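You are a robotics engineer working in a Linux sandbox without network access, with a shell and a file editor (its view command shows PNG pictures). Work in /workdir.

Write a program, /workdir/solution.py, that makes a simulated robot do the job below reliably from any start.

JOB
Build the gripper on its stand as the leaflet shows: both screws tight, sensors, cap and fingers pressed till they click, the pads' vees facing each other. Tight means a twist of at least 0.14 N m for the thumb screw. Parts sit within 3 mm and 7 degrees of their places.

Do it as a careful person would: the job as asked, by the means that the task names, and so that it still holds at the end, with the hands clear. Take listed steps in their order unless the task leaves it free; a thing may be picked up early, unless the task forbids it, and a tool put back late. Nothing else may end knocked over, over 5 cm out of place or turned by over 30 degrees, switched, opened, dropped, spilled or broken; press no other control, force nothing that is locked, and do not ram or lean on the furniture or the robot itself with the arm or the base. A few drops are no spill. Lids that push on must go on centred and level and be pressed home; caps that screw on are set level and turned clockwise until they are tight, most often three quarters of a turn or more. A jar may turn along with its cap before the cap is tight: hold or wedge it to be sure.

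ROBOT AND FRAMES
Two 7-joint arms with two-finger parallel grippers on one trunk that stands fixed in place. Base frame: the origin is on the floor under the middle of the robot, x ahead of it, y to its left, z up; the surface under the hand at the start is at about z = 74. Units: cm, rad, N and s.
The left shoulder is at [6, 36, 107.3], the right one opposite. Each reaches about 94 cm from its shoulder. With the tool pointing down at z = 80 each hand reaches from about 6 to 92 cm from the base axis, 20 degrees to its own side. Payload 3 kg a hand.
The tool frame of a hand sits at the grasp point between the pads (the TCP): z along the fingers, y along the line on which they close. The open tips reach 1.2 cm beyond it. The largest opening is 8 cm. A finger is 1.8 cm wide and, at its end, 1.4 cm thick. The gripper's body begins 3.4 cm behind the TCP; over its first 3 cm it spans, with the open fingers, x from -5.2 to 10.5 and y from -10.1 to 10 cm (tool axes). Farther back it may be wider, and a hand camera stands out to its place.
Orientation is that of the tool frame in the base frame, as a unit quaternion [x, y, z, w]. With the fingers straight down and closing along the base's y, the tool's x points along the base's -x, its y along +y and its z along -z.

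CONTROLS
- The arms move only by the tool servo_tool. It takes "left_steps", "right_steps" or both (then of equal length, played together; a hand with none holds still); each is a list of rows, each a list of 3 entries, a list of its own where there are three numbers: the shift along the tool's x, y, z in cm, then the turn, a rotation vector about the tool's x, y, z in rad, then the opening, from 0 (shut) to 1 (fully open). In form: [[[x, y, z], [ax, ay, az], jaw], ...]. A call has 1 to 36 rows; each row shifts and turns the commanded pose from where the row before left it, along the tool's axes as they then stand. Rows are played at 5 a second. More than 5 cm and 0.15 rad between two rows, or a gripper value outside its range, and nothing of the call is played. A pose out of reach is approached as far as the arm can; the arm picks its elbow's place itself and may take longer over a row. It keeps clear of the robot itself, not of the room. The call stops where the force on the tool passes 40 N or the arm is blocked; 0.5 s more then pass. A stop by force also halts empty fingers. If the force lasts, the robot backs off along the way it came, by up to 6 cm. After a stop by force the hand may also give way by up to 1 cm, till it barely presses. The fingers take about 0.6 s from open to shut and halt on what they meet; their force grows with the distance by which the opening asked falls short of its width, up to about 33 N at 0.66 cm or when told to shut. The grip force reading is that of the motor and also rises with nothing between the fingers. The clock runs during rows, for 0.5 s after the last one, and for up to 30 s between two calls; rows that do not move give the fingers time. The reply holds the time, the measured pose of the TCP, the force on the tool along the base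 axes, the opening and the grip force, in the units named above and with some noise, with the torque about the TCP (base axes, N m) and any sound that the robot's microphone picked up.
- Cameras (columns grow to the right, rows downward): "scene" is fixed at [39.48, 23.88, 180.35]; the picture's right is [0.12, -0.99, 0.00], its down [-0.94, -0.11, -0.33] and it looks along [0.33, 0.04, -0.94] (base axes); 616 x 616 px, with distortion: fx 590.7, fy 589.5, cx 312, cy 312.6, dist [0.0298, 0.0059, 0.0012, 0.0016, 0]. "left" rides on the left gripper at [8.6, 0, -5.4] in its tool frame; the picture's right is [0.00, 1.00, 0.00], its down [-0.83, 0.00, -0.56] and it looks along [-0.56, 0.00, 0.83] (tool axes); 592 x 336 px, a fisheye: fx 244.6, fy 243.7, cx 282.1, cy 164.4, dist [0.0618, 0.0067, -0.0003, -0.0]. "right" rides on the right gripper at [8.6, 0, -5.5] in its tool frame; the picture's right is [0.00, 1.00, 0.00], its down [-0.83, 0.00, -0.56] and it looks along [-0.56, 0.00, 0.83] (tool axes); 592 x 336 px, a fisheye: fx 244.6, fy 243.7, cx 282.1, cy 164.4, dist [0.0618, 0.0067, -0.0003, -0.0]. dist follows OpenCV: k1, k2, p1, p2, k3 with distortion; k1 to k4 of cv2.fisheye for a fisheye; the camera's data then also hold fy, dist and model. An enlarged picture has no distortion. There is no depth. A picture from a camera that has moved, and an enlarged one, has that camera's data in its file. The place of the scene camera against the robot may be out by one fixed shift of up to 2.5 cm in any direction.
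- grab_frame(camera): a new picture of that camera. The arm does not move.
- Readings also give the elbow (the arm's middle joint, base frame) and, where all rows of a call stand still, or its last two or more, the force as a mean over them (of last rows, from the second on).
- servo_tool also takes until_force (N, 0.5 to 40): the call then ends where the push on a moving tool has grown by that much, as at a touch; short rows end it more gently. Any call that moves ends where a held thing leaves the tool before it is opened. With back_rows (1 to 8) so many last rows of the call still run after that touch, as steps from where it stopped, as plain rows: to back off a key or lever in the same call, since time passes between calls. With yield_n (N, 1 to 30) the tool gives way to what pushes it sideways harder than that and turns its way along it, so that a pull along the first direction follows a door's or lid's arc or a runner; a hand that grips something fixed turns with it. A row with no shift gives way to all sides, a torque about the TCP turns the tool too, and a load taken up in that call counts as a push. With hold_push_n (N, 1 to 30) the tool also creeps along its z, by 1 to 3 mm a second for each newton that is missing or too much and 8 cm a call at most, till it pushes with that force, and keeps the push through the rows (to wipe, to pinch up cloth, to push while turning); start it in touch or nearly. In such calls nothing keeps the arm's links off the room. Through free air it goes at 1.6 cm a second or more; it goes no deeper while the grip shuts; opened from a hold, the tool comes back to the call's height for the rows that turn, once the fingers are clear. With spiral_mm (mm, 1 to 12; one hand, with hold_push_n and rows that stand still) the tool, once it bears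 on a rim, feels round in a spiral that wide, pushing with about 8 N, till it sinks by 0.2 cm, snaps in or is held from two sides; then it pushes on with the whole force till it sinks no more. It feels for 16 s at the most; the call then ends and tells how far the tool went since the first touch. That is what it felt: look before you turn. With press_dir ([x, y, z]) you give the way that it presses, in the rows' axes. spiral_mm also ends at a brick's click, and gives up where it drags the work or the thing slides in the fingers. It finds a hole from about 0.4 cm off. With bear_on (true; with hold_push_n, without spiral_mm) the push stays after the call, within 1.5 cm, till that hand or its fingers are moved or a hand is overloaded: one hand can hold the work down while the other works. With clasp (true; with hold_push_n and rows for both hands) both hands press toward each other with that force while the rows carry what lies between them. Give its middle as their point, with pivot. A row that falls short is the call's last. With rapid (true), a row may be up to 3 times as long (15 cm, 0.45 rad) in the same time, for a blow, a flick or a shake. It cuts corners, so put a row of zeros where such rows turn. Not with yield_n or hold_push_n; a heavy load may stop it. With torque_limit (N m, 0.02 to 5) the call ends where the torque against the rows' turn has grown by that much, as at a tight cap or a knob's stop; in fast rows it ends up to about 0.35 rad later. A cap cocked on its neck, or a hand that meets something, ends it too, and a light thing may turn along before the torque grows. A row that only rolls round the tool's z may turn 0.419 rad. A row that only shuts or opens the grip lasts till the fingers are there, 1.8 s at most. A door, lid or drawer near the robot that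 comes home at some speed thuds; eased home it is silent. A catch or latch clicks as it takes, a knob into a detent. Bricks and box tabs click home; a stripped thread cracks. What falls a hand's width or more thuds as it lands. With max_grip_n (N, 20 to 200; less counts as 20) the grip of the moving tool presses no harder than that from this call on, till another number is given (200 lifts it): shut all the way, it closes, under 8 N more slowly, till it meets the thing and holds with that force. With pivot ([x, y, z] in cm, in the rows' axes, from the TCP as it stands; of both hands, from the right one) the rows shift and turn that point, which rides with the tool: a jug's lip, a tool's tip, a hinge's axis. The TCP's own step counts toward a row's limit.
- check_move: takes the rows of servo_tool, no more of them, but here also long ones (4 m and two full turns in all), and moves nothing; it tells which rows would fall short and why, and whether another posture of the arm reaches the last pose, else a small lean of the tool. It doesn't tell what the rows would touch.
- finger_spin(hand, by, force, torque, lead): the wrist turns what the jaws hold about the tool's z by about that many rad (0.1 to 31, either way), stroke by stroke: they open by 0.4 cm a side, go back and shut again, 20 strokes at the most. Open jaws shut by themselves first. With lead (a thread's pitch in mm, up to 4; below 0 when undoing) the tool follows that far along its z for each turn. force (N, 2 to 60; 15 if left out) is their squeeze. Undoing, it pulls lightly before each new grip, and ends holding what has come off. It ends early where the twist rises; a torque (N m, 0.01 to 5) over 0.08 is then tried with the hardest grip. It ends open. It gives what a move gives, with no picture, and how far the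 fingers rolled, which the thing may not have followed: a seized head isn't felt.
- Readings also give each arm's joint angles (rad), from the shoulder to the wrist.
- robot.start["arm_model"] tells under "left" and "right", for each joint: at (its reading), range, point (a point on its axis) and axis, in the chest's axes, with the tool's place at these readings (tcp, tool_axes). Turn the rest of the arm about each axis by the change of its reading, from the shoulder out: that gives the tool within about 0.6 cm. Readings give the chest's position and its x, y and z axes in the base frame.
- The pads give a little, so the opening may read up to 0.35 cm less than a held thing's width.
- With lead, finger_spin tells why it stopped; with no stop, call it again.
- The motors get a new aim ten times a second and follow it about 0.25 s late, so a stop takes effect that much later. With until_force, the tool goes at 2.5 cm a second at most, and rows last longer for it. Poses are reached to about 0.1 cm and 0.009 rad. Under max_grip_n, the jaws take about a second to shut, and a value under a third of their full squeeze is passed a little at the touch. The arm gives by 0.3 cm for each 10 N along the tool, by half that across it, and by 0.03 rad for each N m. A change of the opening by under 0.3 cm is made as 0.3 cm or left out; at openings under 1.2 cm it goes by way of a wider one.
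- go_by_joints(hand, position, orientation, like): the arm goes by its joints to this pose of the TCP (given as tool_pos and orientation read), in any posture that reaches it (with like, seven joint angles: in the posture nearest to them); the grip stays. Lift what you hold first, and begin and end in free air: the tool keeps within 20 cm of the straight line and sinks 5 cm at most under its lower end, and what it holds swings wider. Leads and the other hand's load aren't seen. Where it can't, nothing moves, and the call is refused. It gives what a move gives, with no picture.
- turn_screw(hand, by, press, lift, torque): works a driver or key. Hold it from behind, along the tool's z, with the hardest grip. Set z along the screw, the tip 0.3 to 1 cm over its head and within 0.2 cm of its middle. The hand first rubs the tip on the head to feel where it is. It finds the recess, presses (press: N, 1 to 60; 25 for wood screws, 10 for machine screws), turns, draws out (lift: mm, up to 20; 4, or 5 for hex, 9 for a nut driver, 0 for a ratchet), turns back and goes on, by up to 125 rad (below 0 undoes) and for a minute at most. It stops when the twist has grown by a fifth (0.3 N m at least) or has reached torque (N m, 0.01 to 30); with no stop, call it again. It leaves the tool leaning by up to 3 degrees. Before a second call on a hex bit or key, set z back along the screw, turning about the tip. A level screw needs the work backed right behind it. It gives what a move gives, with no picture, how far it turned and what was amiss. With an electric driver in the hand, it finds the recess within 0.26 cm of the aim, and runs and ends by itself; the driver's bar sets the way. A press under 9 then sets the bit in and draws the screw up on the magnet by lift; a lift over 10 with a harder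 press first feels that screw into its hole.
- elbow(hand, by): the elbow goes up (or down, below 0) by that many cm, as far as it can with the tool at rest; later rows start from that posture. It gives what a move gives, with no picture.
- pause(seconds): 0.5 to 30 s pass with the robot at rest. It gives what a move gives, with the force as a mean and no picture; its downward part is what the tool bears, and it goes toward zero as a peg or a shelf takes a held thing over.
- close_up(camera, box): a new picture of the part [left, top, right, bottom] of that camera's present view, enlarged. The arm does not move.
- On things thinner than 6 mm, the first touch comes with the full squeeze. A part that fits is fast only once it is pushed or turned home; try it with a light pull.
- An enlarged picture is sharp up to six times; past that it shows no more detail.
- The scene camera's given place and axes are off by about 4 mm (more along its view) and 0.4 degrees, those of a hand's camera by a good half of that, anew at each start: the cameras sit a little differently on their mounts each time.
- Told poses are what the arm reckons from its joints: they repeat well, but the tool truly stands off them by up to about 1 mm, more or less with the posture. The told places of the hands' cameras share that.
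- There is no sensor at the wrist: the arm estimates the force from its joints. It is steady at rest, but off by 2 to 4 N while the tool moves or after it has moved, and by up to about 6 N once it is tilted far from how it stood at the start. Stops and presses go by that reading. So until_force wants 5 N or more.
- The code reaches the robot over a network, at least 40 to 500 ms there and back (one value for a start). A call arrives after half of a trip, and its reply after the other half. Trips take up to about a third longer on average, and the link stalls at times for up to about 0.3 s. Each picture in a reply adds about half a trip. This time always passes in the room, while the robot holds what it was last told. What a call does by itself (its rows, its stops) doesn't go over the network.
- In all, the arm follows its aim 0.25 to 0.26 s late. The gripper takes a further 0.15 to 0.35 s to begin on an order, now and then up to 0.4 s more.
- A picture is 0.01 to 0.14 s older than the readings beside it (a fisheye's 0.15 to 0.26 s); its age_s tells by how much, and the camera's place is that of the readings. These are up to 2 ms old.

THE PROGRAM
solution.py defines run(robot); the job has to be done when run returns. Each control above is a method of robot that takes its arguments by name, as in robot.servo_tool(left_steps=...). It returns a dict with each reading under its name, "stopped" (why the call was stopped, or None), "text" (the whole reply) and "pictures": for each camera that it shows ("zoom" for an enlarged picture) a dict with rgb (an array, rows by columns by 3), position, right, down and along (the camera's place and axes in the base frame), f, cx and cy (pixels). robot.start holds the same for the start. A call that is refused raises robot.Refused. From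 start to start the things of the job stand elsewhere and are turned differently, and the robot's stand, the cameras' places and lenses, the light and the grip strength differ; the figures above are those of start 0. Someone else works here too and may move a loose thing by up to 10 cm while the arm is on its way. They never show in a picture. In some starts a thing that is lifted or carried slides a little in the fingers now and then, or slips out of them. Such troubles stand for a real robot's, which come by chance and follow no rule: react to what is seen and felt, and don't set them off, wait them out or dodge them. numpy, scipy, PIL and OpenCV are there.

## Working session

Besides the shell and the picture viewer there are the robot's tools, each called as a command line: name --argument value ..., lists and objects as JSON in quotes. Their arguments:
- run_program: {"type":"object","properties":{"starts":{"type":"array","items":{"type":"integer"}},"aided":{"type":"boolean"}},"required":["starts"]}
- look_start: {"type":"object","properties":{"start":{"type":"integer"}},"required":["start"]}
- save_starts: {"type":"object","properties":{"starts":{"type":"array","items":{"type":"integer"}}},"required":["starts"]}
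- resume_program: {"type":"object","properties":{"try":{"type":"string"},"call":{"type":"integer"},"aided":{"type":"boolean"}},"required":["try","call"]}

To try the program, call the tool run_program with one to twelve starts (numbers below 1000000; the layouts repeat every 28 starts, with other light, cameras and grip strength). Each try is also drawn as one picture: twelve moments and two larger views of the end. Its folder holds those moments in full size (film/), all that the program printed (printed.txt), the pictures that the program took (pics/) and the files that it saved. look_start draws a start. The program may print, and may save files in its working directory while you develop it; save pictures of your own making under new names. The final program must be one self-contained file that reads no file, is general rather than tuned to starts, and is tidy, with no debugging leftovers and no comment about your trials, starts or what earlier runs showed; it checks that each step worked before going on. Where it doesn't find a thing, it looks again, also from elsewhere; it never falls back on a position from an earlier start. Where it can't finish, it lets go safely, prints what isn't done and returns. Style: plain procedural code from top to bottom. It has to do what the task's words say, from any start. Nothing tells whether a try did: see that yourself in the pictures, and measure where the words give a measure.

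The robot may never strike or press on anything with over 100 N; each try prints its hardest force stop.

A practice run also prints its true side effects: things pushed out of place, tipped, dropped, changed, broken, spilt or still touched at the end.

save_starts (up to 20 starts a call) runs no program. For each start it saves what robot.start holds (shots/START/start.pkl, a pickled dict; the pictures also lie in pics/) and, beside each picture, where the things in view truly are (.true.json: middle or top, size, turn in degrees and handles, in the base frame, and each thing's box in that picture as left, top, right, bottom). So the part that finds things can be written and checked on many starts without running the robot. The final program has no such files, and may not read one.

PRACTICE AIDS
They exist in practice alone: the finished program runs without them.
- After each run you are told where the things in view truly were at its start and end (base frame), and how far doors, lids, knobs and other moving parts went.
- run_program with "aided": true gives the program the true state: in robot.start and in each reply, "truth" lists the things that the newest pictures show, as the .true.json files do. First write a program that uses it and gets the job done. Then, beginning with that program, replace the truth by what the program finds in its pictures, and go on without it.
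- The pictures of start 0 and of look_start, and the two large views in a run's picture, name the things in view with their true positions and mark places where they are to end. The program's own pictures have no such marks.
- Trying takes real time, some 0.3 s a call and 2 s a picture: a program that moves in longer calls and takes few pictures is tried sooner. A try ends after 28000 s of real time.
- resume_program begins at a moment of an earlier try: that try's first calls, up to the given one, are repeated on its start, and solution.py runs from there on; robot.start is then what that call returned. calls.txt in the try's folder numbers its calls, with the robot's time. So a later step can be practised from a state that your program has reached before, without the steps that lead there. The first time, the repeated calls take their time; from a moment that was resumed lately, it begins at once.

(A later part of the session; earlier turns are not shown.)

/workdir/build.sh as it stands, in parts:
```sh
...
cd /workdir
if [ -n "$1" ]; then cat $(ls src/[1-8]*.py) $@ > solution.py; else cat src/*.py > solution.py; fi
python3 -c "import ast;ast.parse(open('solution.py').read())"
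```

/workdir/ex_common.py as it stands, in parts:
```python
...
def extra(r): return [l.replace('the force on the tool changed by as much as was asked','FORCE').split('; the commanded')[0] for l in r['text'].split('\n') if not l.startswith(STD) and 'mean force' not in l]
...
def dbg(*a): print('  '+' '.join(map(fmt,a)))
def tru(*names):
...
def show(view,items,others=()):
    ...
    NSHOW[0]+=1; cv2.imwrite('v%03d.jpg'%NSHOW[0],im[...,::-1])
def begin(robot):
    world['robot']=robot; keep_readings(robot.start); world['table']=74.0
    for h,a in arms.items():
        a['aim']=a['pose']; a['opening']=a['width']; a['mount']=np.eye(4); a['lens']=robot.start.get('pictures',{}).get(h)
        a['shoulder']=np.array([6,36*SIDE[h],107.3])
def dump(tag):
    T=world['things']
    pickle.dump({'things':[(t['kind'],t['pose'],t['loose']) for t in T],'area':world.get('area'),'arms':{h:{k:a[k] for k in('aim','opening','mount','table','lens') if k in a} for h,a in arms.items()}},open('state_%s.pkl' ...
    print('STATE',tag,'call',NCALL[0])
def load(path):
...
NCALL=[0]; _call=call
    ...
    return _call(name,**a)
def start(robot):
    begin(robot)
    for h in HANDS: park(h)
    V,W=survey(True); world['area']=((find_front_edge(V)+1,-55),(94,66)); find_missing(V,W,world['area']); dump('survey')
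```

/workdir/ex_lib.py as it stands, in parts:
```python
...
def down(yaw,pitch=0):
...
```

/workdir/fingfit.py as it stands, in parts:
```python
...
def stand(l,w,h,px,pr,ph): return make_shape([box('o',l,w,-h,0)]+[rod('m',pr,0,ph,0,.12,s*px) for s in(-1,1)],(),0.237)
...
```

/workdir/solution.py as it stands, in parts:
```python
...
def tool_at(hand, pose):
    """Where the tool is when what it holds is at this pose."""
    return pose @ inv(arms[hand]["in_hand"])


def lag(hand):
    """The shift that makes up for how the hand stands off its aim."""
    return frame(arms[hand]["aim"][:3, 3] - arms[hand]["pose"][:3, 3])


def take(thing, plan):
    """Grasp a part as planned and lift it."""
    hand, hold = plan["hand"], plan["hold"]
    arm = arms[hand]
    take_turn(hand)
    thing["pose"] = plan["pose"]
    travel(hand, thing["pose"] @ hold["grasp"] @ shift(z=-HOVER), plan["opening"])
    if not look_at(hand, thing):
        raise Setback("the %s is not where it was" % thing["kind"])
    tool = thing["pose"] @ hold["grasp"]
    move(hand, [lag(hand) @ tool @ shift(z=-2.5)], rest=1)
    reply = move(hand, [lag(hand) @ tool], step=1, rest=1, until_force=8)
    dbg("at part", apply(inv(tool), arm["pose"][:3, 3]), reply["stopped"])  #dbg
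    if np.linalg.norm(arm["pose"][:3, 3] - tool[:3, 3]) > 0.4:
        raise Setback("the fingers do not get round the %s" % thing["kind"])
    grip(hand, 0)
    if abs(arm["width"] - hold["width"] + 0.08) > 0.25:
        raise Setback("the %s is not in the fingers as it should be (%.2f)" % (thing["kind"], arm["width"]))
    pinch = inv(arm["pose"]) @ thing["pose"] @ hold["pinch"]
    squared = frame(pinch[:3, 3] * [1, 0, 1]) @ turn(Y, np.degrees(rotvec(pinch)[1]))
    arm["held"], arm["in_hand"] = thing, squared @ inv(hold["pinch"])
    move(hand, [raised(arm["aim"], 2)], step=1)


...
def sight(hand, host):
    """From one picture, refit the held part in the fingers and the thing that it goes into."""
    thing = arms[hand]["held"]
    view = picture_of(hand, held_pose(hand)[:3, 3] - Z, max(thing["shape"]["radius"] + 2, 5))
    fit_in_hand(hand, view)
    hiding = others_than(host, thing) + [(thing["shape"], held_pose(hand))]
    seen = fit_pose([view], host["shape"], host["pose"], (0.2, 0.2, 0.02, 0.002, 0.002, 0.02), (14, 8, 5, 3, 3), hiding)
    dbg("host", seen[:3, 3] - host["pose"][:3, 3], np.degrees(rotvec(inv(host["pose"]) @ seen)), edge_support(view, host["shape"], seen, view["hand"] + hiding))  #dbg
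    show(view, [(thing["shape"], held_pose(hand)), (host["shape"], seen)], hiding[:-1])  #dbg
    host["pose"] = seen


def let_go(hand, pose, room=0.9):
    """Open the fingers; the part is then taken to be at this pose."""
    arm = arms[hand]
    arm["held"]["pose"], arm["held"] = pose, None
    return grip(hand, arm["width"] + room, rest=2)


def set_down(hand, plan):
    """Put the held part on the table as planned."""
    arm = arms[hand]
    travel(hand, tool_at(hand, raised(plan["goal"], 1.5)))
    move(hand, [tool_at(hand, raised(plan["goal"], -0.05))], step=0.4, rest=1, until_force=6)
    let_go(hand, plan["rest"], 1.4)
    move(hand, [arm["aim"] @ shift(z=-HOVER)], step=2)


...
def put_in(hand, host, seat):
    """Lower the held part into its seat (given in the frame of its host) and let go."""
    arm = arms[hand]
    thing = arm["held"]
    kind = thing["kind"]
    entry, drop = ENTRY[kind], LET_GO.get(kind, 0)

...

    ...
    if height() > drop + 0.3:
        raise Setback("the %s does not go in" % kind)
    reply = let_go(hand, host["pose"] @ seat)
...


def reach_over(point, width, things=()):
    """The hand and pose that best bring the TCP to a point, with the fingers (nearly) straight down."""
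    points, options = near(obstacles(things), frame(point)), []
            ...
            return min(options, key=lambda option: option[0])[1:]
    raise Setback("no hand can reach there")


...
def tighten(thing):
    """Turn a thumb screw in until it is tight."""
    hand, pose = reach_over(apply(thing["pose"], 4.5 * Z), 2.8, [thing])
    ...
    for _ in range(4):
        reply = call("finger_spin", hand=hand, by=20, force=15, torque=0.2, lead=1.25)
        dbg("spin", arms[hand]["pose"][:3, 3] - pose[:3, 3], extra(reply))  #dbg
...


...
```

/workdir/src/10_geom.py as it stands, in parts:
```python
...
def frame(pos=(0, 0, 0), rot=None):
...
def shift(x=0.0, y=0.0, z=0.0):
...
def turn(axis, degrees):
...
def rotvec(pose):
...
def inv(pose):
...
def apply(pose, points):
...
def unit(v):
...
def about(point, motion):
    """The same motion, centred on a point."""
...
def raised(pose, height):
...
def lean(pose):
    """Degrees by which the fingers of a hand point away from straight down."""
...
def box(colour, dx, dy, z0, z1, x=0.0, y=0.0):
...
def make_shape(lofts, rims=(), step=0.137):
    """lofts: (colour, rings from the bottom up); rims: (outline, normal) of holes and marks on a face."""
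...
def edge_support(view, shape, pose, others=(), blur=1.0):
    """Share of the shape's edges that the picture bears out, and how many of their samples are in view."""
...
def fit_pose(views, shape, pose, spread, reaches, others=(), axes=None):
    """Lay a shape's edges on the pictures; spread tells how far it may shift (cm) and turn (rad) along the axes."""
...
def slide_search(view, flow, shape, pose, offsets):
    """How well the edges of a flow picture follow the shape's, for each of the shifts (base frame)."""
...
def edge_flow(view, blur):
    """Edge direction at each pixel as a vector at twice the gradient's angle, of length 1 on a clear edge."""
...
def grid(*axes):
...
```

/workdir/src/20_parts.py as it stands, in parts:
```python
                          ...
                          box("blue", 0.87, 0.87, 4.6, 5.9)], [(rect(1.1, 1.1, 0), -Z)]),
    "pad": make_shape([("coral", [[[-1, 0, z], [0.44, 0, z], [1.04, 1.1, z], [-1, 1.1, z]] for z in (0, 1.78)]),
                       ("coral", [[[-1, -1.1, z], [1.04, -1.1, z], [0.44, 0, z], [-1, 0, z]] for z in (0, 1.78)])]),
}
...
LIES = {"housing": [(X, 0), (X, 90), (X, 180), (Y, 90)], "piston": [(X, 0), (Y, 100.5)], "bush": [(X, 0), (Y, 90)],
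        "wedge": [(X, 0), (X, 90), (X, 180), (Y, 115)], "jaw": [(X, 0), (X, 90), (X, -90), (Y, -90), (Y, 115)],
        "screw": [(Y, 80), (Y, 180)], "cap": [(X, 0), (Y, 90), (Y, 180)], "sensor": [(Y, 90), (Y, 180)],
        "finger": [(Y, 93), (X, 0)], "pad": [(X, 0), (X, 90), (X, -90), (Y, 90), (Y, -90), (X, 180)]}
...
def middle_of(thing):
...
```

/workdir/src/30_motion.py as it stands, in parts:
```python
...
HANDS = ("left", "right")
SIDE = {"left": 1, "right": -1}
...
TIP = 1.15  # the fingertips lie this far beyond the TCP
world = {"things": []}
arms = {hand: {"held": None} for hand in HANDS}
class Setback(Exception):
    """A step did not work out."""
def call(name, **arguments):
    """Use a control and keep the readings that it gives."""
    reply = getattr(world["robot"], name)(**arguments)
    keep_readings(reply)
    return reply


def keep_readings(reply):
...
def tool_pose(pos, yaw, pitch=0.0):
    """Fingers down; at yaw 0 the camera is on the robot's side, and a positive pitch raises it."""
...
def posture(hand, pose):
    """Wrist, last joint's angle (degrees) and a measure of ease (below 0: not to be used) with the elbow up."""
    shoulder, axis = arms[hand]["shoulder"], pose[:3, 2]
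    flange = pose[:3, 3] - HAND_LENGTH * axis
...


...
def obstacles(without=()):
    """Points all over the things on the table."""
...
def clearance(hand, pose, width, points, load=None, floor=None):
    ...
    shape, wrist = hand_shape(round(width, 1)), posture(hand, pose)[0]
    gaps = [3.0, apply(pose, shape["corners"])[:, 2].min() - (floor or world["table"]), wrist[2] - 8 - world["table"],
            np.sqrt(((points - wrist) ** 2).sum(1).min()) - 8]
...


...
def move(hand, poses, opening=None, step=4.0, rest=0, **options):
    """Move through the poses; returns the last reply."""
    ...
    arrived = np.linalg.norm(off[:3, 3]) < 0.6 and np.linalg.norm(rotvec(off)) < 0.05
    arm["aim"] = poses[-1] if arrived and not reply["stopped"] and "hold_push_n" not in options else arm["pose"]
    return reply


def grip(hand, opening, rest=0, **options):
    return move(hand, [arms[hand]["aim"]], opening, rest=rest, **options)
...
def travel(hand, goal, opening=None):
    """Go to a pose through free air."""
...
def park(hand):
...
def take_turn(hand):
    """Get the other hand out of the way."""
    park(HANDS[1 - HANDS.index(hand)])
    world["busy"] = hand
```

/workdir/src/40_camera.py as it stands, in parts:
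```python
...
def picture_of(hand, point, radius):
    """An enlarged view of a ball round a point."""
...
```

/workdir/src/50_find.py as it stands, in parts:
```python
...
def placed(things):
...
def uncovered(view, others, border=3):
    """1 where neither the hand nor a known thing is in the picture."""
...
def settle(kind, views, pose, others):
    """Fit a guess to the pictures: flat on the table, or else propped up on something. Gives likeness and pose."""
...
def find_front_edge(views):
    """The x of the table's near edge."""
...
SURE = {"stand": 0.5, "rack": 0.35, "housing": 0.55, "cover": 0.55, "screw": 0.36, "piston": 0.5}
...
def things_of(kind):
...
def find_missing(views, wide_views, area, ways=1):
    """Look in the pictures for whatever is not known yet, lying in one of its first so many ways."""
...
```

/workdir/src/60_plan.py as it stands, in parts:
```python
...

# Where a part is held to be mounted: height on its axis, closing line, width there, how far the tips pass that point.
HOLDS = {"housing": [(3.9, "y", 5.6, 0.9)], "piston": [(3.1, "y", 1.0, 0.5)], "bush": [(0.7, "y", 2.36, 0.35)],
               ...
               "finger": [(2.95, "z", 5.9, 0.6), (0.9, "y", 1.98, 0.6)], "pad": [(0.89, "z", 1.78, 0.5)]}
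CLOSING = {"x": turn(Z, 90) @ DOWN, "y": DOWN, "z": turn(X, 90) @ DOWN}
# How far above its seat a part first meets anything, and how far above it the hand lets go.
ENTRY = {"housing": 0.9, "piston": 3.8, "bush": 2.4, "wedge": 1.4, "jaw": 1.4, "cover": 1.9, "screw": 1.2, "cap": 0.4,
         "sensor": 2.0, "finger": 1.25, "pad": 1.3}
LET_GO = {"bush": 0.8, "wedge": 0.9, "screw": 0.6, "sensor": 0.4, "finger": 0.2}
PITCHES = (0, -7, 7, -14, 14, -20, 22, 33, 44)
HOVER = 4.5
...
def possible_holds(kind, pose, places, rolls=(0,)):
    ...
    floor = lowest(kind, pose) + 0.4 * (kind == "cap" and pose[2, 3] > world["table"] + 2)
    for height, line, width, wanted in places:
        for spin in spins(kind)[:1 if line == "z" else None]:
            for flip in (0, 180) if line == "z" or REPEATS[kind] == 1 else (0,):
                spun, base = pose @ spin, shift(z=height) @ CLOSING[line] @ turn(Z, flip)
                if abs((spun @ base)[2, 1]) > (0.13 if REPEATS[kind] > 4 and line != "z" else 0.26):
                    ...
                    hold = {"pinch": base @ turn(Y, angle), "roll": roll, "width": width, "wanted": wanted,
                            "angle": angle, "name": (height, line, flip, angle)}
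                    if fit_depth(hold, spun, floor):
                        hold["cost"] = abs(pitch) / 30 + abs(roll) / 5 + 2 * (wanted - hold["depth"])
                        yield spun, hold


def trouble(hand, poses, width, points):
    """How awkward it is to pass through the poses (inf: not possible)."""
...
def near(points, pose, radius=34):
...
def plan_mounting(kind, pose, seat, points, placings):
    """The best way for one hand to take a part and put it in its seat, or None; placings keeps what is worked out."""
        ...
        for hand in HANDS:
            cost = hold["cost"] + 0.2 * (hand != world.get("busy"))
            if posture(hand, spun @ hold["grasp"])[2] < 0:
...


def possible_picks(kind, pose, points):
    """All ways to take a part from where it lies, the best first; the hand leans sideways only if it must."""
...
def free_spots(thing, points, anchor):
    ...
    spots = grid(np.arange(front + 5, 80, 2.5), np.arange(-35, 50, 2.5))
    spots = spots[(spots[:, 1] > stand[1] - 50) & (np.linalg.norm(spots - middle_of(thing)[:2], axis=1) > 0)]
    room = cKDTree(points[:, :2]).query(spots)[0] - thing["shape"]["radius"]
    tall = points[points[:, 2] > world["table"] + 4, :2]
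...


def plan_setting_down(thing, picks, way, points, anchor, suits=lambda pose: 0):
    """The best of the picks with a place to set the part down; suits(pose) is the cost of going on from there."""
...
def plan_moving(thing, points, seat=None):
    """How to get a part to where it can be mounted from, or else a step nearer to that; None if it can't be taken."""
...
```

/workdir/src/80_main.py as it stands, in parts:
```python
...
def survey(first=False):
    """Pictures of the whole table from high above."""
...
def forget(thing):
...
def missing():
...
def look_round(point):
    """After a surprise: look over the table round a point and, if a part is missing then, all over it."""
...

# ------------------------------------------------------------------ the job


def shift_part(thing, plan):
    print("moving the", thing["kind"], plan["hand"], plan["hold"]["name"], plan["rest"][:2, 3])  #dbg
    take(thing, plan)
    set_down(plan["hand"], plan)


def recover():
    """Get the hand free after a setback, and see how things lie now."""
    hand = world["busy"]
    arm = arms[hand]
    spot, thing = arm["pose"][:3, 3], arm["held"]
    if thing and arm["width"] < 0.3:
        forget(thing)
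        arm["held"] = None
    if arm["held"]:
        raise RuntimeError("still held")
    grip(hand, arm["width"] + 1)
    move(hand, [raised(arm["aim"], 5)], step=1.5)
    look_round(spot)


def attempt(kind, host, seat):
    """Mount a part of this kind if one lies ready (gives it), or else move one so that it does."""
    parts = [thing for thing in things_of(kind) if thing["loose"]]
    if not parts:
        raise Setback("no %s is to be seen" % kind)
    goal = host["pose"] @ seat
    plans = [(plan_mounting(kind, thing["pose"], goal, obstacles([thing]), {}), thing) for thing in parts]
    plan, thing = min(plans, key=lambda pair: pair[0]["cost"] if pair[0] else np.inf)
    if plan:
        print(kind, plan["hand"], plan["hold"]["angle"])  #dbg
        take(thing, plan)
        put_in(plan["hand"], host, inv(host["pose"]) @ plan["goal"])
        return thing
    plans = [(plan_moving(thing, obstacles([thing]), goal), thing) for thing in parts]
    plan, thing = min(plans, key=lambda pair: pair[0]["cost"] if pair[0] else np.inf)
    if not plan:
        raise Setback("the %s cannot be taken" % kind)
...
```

View /workdir/pics/m0.png

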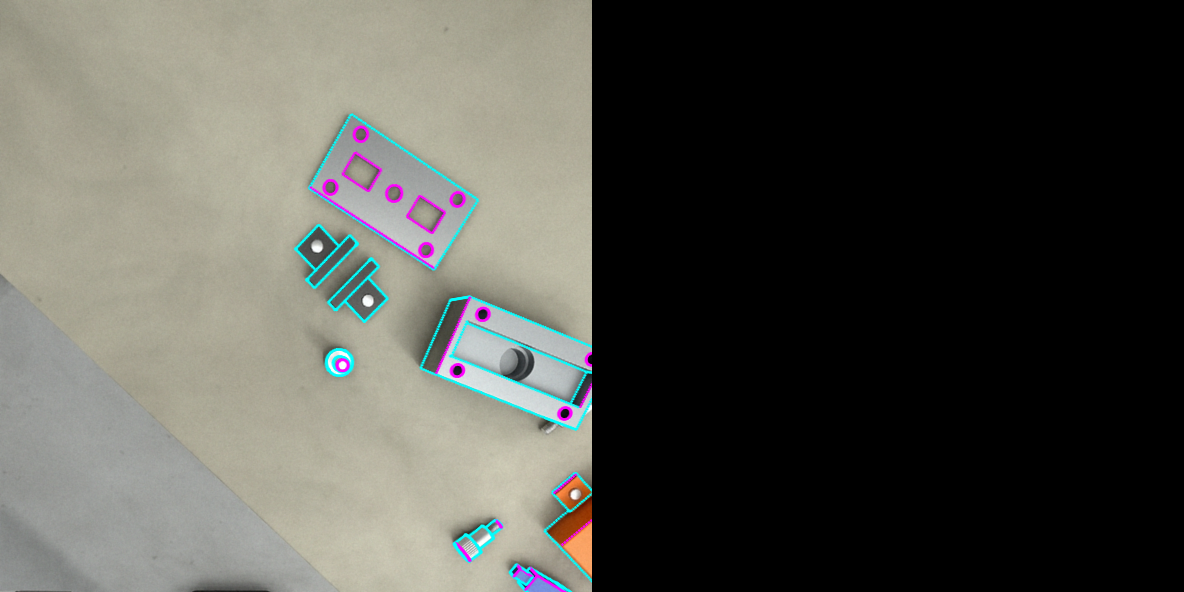

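```bash
cd /workdir && python3 - <<'E'
def sub(f,a,b,n=1):
    s=open(f).read(); assert a in s,(f,a); open(f,'w').write(s.replace(a,b) if n==0 else s.replace(a,b,n))
f='src/60_plan.py'
s=open(f).read(); a=s.index('# Where a part is held to be'); b=s.index('CLOSING =')
s=s[:a]+'''# Where a part is held to be mounted: x and z of the point, closing line, width there, how far the tips pass the point.
HOLDS = {"housing": [(0, 3.9, "y", 5.6, 0.9)], "piston": [(0, 3.1, "y", 1.0, 0.5)], "bush": [(0, 0.7, "y", 2.36, 0.35)],
         "wedge": [(0, 1.0, "y", 2.4, 0.35)], "jaw": [(0, 2.8, line, 1.0, 0.6) for line in "yx"],
         "cover": [(x, 0.3, "y", 5.6, 0.2) for x in (0, -2, 2, -4, 4)], "screw": [(0, 3.35, "y", 1.82, 0.6)],
         "cap": [(0, 1.1, "y", 1.6, 0.45)], "sensor": [(0, 3.1, "y", 1.28, 0.55)], "finger": [(0, 3.8, "y", 1.67, 0.7)],
         "pad": [(0.2, 1.0, "y", 2.2, 0.7), (0.22, 1.0, "x", 2.04, 0.7)]}
# Further holds, good for moving it about on the table.
SPARE_HOLDS = {"housing": [(0, 2.4, "z", 4.8, 0.5), (-2.5, 3.9, "y", 5.6, 0.9), (2.5, 3.9, "y", 5.6, 0.9)],
               "piston": [(0, 1.79, "z", 3.58, 0.4)], "bush": [(0, 0.5, "z", 1.0, 0.4)], "wedge": [(0, 0.4, "x", 3.1, 0.6)],
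               "jaw": [(0, 0.8, "y", 2.46, 0.5)], "screw": [(0, 1.95, "z", 3.9, 0.5), (0, 2.0, "y", 1.32, 0.5)],
               "cap": [(0, 0.79, "z", 1.58, 0.4)], "sensor": [(0, 1.9, "z", 3.8, 0.5), (0, 1.0, "y", 0.8, 0.5)],
               "finger": [(0, 2.95, "z", 5.9, 0.6), (0, 0.9, "y", 1.98, 0.6)], "pad": [(0.1, 0.89, "z", 1.78, 0.5)]}
'''+s[b:]
open(f,'w').write(s)
sub(f,'for height, line, width, wanted in places','for aside, height, line, width, wanted in places')
sub(f,'shift(z=height) @ CLOSING','shift(aside, 0, height) @ CLOSING')
sub(f,'"name": (height, line, flip, angle)','"name": (aside, height, line, flip, angle)')
sub(f,'abs(roll) / 5 + 2','abs(roll) / 5 + abs(aside) / 5 + 2')
sub(f,'LET_GO = {"bush": 0.8, "wedge": 0.9,','LET_GO = {"bush": 0.75, "wedge": 0.85,')
sub(f,'''    spots = spots[(spots[:, 1] > stand[1] - 50) & (np.linalg.norm(spots - middle_of(thing)[:2], axis=1) > 0)]
''','''    spots = spots[spots[:, 1] > stand[1] - 50]
''')
f='src/20_parts.py'
sub(f,'''[[[-1, 0, z], [0.44, 0, z], [1.04, 1.1, z], [-1, 1.1, z]] for z in (0, 1.78)]''','''[[[-0.8, 0, z], [0.64, 0, z], [1.24, 1.1, z], [-0.8, 1.1, z]] for z in (0, 1.78)]''')
sub(f,'''[[[-1, -1.1, z], [1.04, -1.1, z], [0.44, 0, z], [-1, 0, z]] for z in (0, 1.78)]''','''[[[-0.8, -1.1, z], [1.24, -1.1, z], [0.64, 0, z], [-0.8, 0, z]] for z in (0, 1.78)]''')
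f='src/30_motion.py'
sub(f,'''world = {"things": []}''','''TABLE = 74.0
world = {"things": [], "busy": "left", "sounds": []}''')
sub(f,'''    keep_readings(reply)
    return reply
''','''    keep_readings(reply)
    world["sounds"] += [line for line in reply["text"].splitlines() if line.startswith("heard")]
    return reply
''')
sub(f,'''not in options else arm["pose"]
    return reply
''','''not in options else arm["pose"]
    if arm["held"] and (arm["width"] < arm["held_width"] / 2 or "left the tool" in (reply["stopped"] or "")):
        raise Setback("the %s slipped out of the fingers" % arm["held"]["kind"])
    return reply
''')
import glob
for f in glob.glob('src/*.py'):
    s=open(f).read().replace('world["table"]','TABLE').replace('world.get("busy")','world["busy"]'); open(f,'w').write(s)
E
cat > src/70_work.py <<'E'


# ------------------------------------------------------------------ taking a part and putting it in

IN_HAND = (0.2, 0.03, 0.1, 0.01, 0.08, 0.01)
IN_PLACE = (0.2, 0.2, 0.02, 0.002, 0.002, 0.02)


def others_than(*things):
    return placed([other for other in world["things"] if not any(other is thing for thing in things)])


def look_at(hand, thing):
    """Refit a loose thing from where the hand is; tells whether it is still (about) where it was."""
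    kind, others, middle = thing["kind"], others_than(thing), middle_of(thing)
    view = picture_of(hand, middle, thing["shape"]["radius"] + 2)
    score, pose = settle(kind, [view], thing["pose"], others)
    if score < SURE.get(kind, 0.45):
        offsets = grid(np.arange(-2, 2, 0.1), np.arange(-2, 2, 0.1), [0])
        guesses = [about(middle, turn(Z, yaw)) @ thing["pose"] for yaw in range(-24, 25, 6)]
        scores = np.array([slide_search(view, edge_flow(view, 4), thing["shape"], guess, offsets) for guess in guesses])
        k, n = np.unravel_index(np.argmax(scores), scores.shape)
        again = settle(kind, [view], frame(offsets[n]) @ guesses[k], others)
        score, pose = max((score, pose), again, key=lambda find: find[0])
    dbg("look", kind, score, apply(pose, thing["shape"]["middle"]) - middle)  #dbg
    show(view, [(thing["shape"], pose)])  #dbg
    if score < 0.3:
        raise Setback("the %s is not where it was" % kind)
    swing = np.degrees(np.linalg.norm(rotvec(inv(thing["pose"]) @ pose)))
    thing["pose"] = pose
    return np.linalg.norm(middle_of(thing) - middle) < 0.5 and swing < 7


def held_pose(hand):
    return arms[hand]["pose"] @ arms[hand]["in_hand"]


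def tool_at(hand, pose):
    """Where the tool is when what it holds is at this pose."""
    return pose @ inv(arms[hand]["in_hand"])


def lag(hand):
    """The shift that makes up for how the hand stands off its aim."""
    return frame(arms[hand]["aim"][:3, 3] - arms[hand]["pose"][:3, 3])


def take(thing, plan):
    """Grasp a part as planned and lift it; False if it lies otherwise than the plan had it."""
    hand, hold = plan["hand"], plan["hold"]
    arm = arms[hand]
    take_turn(hand)
    thing["pose"] = plan["pose"]
    travel(hand, thing["pose"] @ hold["grasp"] @ shift(z=-HOVER), plan["opening"])
    if not look_at(hand, thing):
        return False
    tool = thing["pose"] @ hold["grasp"]
    move(hand, [lag(hand) @ tool @ shift(z=-2.5)], rest=1)
    reply = move(hand, [lag(hand) @ tool], step=1, rest=1, until_force=8)
    dbg("at part", apply(inv(tool), arm["pose"][:3, 3]), bool(reply["stopped"]))  #dbg
    if np.linalg.norm(arm["pose"][:3, 3] - tool[:3, 3]) > 0.4:
        raise Setback("the fingers do not get round the %s" % thing["kind"])
    grip(hand, 0)
    dbg("width", arm["width"], hold["width"])  #dbg
    if not -0.45 < arm["width"] - hold["width"] < 0.2:
        raise Setback("the %s is not in the fingers as it should be" % thing["kind"])
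    pinch = inv(arm["pose"]) @ thing["pose"] @ hold["pinch"]
    squared = frame(pinch[:3, 3] * [1, 0, 1]) @ turn(Y, np.degrees(rotvec(pinch)[1]))
    arm.update(held=thing, in_hand=squared @ inv(hold["pinch"]), hold=hold, held_width=arm["width"])
    move(hand, [raised(arm["aim"], 2)], step=1)
    return True


def fit_in_hand(hand, view):
    """Refit the held part in the fingers, in which it may have slid."""
    arm = arms[hand]
    thing, axes = arm["held"], arm["pose"][:3, :3]
    shape, hiding = thing["shape"], others_than(thing)
    offsets = grid(np.arange(-1, 1.01, 0.1), [0], np.arange(-1, 1.01, 0.1)) @ axes.T
    scores = slide_search(view, edge_flow(view, 4) * uncovered(view, [], 1)[..., None], shape, held_pose(hand), offsets)
    fits = [fit_pose([view], shape, frame(offset) @ held_pose(hand), IN_HAND, (16, 10, 6, 4, 3), hiding, axes)
            for offset in (np.zeros(3), offsets[np.argmax(scores)])]
    supports = [edge_support(view, shape, fit, view["hand"])[0] for fit in fits]
    pose = fits[int(supports[1] > supports[0] + 0.08)]
    dbg("in hand", apply(inv(arm["pose"]), pose[:3, 3]) - arm["in_hand"][:3, 3], np.degrees(rotvec(inv(arm["pose"]) @ pose @ inv(arm["in_hand"]))), tuple(supports))  #dbg
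    arm["in_hand"] = inv(arm["pose"]) @ pose


def refit(view, thing, spread=IN_PLACE, hiding=None):
    """Refit a thing that is in place, if enough of it shows; gives the share of its edges that are borne out."""
    hiding = others_than(thing) if hiding is None else hiding
    seen = fit_pose([view], thing["shape"], thing["pose"], spread, (14, 8, 5, 3, 3), hiding)
    support, length = edge_support(view, thing["shape"], seen, view["hand"] + hiding)
    dbg("refit", thing["kind"], seen[:3, 3] - thing["pose"][:3, 3], np.degrees(rotvec(inv(thing["pose"]) @ seen))[2], support, length)  #dbg
    if support > 0.35 and length > 25:
        thing["pose"] = seen
    return support


def sight(hand, host):
    """From one picture, refit the held part in the fingers and the thing that it goes into."""
    thing = arms[hand]["held"]
    view = picture_of(hand, held_pose(hand)[:3, 3] - Z, max(thing["shape"]["radius"] + 2, 5))
    fit_in_hand(hand, view)
    refit(view, host, hiding=others_than(host, thing) + [(thing["shape"], held_pose(hand))])
    show(view, [(thing["shape"], held_pose(hand)), (host["shape"], host["pose"])], others_than(host, thing))  #dbg


def let_go(hand, pose, room):
    """Open the fingers; the part is then taken to be at this pose."""
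    arm = arms[hand]
    arm["held"]["pose"], arm["held"] = pose, None
    grip(hand, arm["width"] + room, rest=2)


def set_down(hand, plan):
    """Put the held part on the table as planned."""
    arm = arms[hand]
    travel(hand, tool_at(hand, raised(plan["goal"], 1.5)))
    move(hand, [tool_at(hand, raised(plan["goal"], -0.05))], step=0.4, rest=1, until_force=6)
    let_go(hand, plan["rest"], 1.4)
    move(hand, [arm["aim"] @ shift(z=-HOVER)], step=2)


def put_in(hand, host, seat, centred=None):
    """Lower the held part into its seat (given in the frame of its host) and let go.
    A seat that can slide is pushed to the point centred first."""
    arm = arms[hand]
    thing = arm["held"]
    kind = thing["kind"]
    entry, drop = ENTRY[kind], LET_GO.get(kind, 0)
    deep = drop + (0.15 if kind in ("bush", "wedge", "cap") else 0.3)

    def aim(height):
        return tool_at(hand, raised(host["pose"] @ seat, height))

    def offset():
        return held_pose(hand)[:3, 3] - (host["pose"] @ seat)[:3, 3]

    travel(hand, aim(entry + 0.8))
    for _ in range(3):
        world["sounds"] = []
        sight(hand, host)
        move(hand, [lag(hand) @ aim(entry + 0.4)], rest=1)
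        dbg("entry", offset())  #dbg
        reply = move(hand, [lag(hand) @ aim(drop - 0.2 * (lean(arm["aim"]) < 45))], step=0.4, rest=1, until_force=7)
        dbg("down", offset(), arm["force"], extra(reply))  #dbg
        if offset()[2] > deep or kind == "cap":
            reply = move(hand, [arm["aim"]], rest=3, hold_push_n=22 if kind == "cap" else 8, spiral_mm=4,
                         press_dir=(-arm["aim"][2, :3]).tolist())
            dbg("spiral", offset(), arm["force"], extra(reply))  #dbg
        if offset()[2] < deep or clicked():
            break
        move(hand, [raised(arm["aim"], entry + 0.8 - offset()[2]), aim(entry + 0.8)], step=0.5, rest=1)
    else:
        raise Setback("the %s does not go in" % kind)
    pose = host["pose"] @ seat
    if centred is not None:
        way = (centred - held_pose(hand)[:3, 3]) * [1, 1, 0]
        move(hand, [frame(way + 0.05 * Z) @ arm["pose"]], step=0.2, rest=2)
        dbg("centred", held_pose(hand)[:3, 3] - centred, arm["force"])  #dbg
        host["pose"] = frame((centred - pose[:3, 3]) * [1, 1, 0]) @ host["pose"]
    let_go(hand, host["pose"] @ seat, 0.9)
    thing["loose"] = False
    move(hand, [raised(arm["aim"], entry + 2)], step=1.5)
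    tru(kind)  #dbg


def clicked():
    return any("snap" in sound or "click" in sound for sound in world["sounds"])


def reach_over(point, width, things=()):
    """The hand and pose that best bring the TCP to a point, with the fingers (nearly) straight down."""
    points, options = near(obstacles(things), frame(point)), []
    for tilt in (0, 2, 4, 6, 9):
        for hand in HANDS:
            outward = unit((point - arms[hand]["shoulder"]) * [1, 1, 0])
            for yaw in range(0, 360, 15):
                pose = about(point, turn(np.cross(outward, Z), tilt)) @ tool_pose(point, yaw)
                cost = trouble(hand, [pose, raised(pose, 2)], width, points) + abs(posture(hand, pose)[1] + 45) / 200
                options.append((cost + 0.2 * (hand != world["busy"]) + tilt / 2, hand, pose))
        if min(option[0] for option in options) < np.inf:
            return min(options, key=lambda option: option[0])[1:]
    raise Setback("no hand can reach there")


def press(thing):
    """Push a part home with the closed fingertips, till it clicks."""
    top = apply(thing["pose"], Z * thing["shape"]["size"][2])
    hand, pose = reach_over(top + TIP * Z, 0, [thing])
    take_turn(hand)
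    travel(hand, raised(pose, 2.5), 0)
    for depth, force in ((1.2, 28), (2.2, 36)):
        reply = move(hand, [lag(hand) @ raised(pose, -depth)], step=0.3, until_force=force)
        dbg("press", arms[hand]["pose"][:3, 3] - pose[:3, 3], arms[hand]["force"], extra(reply))  #dbg
        move(hand, [raised(pose, 2.5)], rest=1)
        if clicked():
            return
    raise Setback("the %s does not click" % thing["kind"])


def tighten(thing):
    """Turn a thumb screw in until it is tight."""
    hand, pose = reach_over(apply(thing["pose"], 4.8 * Z), 2.8, [thing])
    arm = arms[hand]
    take_turn(hand)
    travel(hand, raised(pose, 3), 3.2)
    move(hand, [lag(hand) @ pose], step=0.5, until_force=7)
    for _ in range(4):
        reply = call("finger_spin", hand=hand, by=20, force=15, torque=0.22, lead=1.25)
        dbg("spin", arm["pose"][:3, 3] - pose[:3, 3], extra(reply))  #dbg
        if reply["stopped"]:
            break
    arm["aim"], arm["opening"] = arm["pose"], arm["width"]
    move(hand, [raised(arm["aim"], 3)])
    tru("screw")  #dbg
    if "torque" not in (reply["stopped"] or ""):
        raise Setback("the screw does not get tight")
E
python3 - <<'E'
s=open('/workdir/src/80_main.py').read()
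s=s[:s.index('# ------------------------------------------------------------------ the job')]
s+='''# ------------------------------------------------------------------ the job


def shift_part(thing, plan):
    print("moving the", thing["kind"], plan["hand"], plan["hold"]["name"], plan["rest"][:2, 3])  #dbg
    if take(thing, plan):
        set_down(plan["hand"], plan)


def put_away(hand):
    """Set down what the hand holds at a free place."""
    arm = arms[hand]
    thing = arm["held"]
    thing["pose"] = held_pose(hand)
    pick = {"cost": 0, "hand": hand, "hold": arm["hold"]}
    for way in LIES.get(thing["kind"], [(X, 0)]):
        plan = plan_setting_down(thing, [pick], way, obstacles([thing]), middle_of(thing))
        if plan:
            return set_down(hand, plan)
    raise Setback("no place for the %s" % thing["kind"])


def recover():
    """Get the hand free after a setback, and see how things lie now."""
    hand = world["busy"]
    arm = arms[hand]
    spot = arm["pose"][:3, 3]
    if arm["held"] and arm["width"] < arm["held_width"] / 2:
        forget(arm["held"])
        arm["held"] = None
    if arm["held"]:
        put_away(hand)
    else:
        grip(hand, arm["width"] + 1)
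        move(hand, [raised(arm["aim"], 3)], step=1.5)
    look_round(spot)


def persist(step, *arguments):
    """Repeat a step until it gives a result, recovering from what goes wrong."""
    upset = False
    for _ in range(12):
        try:
            if upset:
                recover()
            upset = False
            result = step(*arguments)
            if result:
                return result
        except Setback as setback:
            print("Setback:", setback)
            upset = True
    raise Setback("too many setbacks")


def cheapest(plans):
    return min(plans, key=lambda pair: pair[0]["cost"] if pair[0] else np.inf)


def move_aside(parts, extra, seat=None):
    """Move one of the parts to a better place or, if none can be taken, a thing that is in the way."""
    plan, thing = cheapest([(plan_moving(part, np.vstack([obstacles([part]), extra]), seat), part) for part in parts])
    for part in parts:
        neighbours = [other for other in world["things"] if other["loose"] and other is not part]
        for other in sorted(neighbours, key=lambda other: np.linalg.norm(middle_of(other) - middle_of(part)))[:4]:
            if not plan and possible_picks(part["kind"], part["pose"], obstacles([part, other])):
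                plan, thing = plan_moving(other, np.vstack([obstacles([other]), extra])), other
    if not plan:
        raise Setback("the %s cannot be taken" % parts[0]["kind"])
    shift_part(thing, plan)


def clear_stand():
    """Move a part that the growing gripper would shut in; tells whether there is none."""
    outline = make_shape([box("grey", 11, 5.6, 3, 11), box("grey", 8, 2.2, 11, 15)])
    gripper = apply(things_of("stand")[0]["pose"], outline["skin"])
    loose = [thing for thing in world["things"] if thing["loose"]]
    points = np.vstack([gripper, obstacles(loose)])
    for thing in loose:
        if thing["kind"] != "housing" and np.linalg.norm(middle_of(thing) - gripper.mean(0)) < 20:
            if not possible_picks(thing["kind"], thing["pose"], points):
                return move_aside([thing], gripper)
    return True


def fit_part(kind, host, seat, centred):
    """Mount a part of this kind if one lies ready (gives it), or else move one so that it does."""
    parts = [thing for thing in things_of(kind) if thing["loose"]]
    if not parts:
        raise Setback("no %s is to be seen" % kind)
    goal = host["pose"] @ seat
    plan, thing = cheapest([(plan_mounting(kind, part["pose"], goal, obstacles([part]), {}), part) for part in parts])
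    if not plan:
        return move_aside(parts, np.zeros((0, 3)), goal)
    print(kind, plan["hand"], plan["hold"]["name"])  #dbg
    if take(thing, plan):
        put_in(plan["hand"], host, inv(host["pose"]) @ plan["goal"], centred)
        thing["pose"] = host["pose"] @ seat
        return thing


def mount(kind, host, seat, centred=None):
    thing = persist(fit_part, kind, host, seat, centred)
    if kind == "screw":
        tighten(thing)
    if kind in ("cap", "sensor", "finger") and not clicked():
        press(thing)
    dump(kind)  #dbg
    return thing


def begin(robot):
    """Take the first readings and find everything on the table."""
    world["robot"] = robot
    keep_readings(robot.start)
    chest = frame(robot.start["chest position"], np.array(robot.start["chest axes"]).T)
    for hand, arm in arms.items():
        arm.update(aim=arm["pose"], opening=arm["width"], mount=np.eye(4), lens=robot.start["pictures"][hand],
                   shoulder=apply(chest, robot.start["arm_model"][hand]["point"][0]))
    views, wide_views = survey(first=True)
    world["area"] = (find_front_edge(views) + 1, -55), (94, 66)
    find_missing(views, wide_views, world["area"])
    dbg("missing", missing())  #dbg
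    dump("survey")  #dbg


def build():
    """The steps of the leaflet, in their order."""
    persist(clear_stand)
    housing = mount("housing", things_of("stand")[0], shift(z=3))
    mount("piston", housing, shift(z=1.0))
    mount("bush", housing, shift(z=2.4))
    mount("wedge", housing, shift(z=3.4))
    ends = [turn(Z, 0), turn(Z, 180)]
    jaws = [mount("jaw", housing, end @ shift(-2.85, 0, 3.4)) for end in ends]
    cover = mount("cover", housing, shift(z=4.8))
    for end in ends:
        mount("screw", cover, end @ shift(-4.2, -2.05, -0.7))
    mount("cap", cover, shift(z=0.1))
    for end in ends:
        mount("sensor", cover, end @ shift(-4.2, 2.05, -1.52))
    places = [apply(cover["pose"] @ end, [-2.83, 0, 0]) for end in ends]
    fingers = [mount("finger", jaw, shift(z=2.05), place) for jaw, place in zip(jaws, places)]
    for finger, place in zip(fingers, places):
        mount("pad", finger, shift(z=4.6), place)


def run(robot):
    try:
        begin(robot)
        build()
        print("The gripper is built.")
    except Setback as setback:
        print("Not finished:", setback)
    for hand in HANDS:
        park(hand)
'''
open('/workdir/src/80_main.py','w').write(s)
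s=open('/workdir/ex_common.py').read()
s=s[:s.index('def begin(robot)')]+s[s.index('def dump(tag)'):s.index('def start(robot)')]
s=s.replace("open('state_%s.pkl'%tag,'wb'))\n    print('STATE',tag,'call',NCALL[0])","open('state_%03d_%s.pkl'%(NCALL[0],tag),'wb'))")
s+='''def resume(robot,path):
    world['robot']=robot; keep_readings(robot.start)
    for h,a in arms.items(): a['shoulder']=np.array([6,36*SIDE[h],107.3])
    load(path); NCALL[0]=int(os.path.basename(path)[6:9])
'''
open('/workdir/ex_common.py','w').write(s)
E
sed -i "s/^world\['table'\]=74\.$//" off.py; sed -i "s/^exec(.*/dbg=show=tru=dump=lambda *a:None\n&/" off.py
./build.sh ex_common.py
```

```text
(no output)
```

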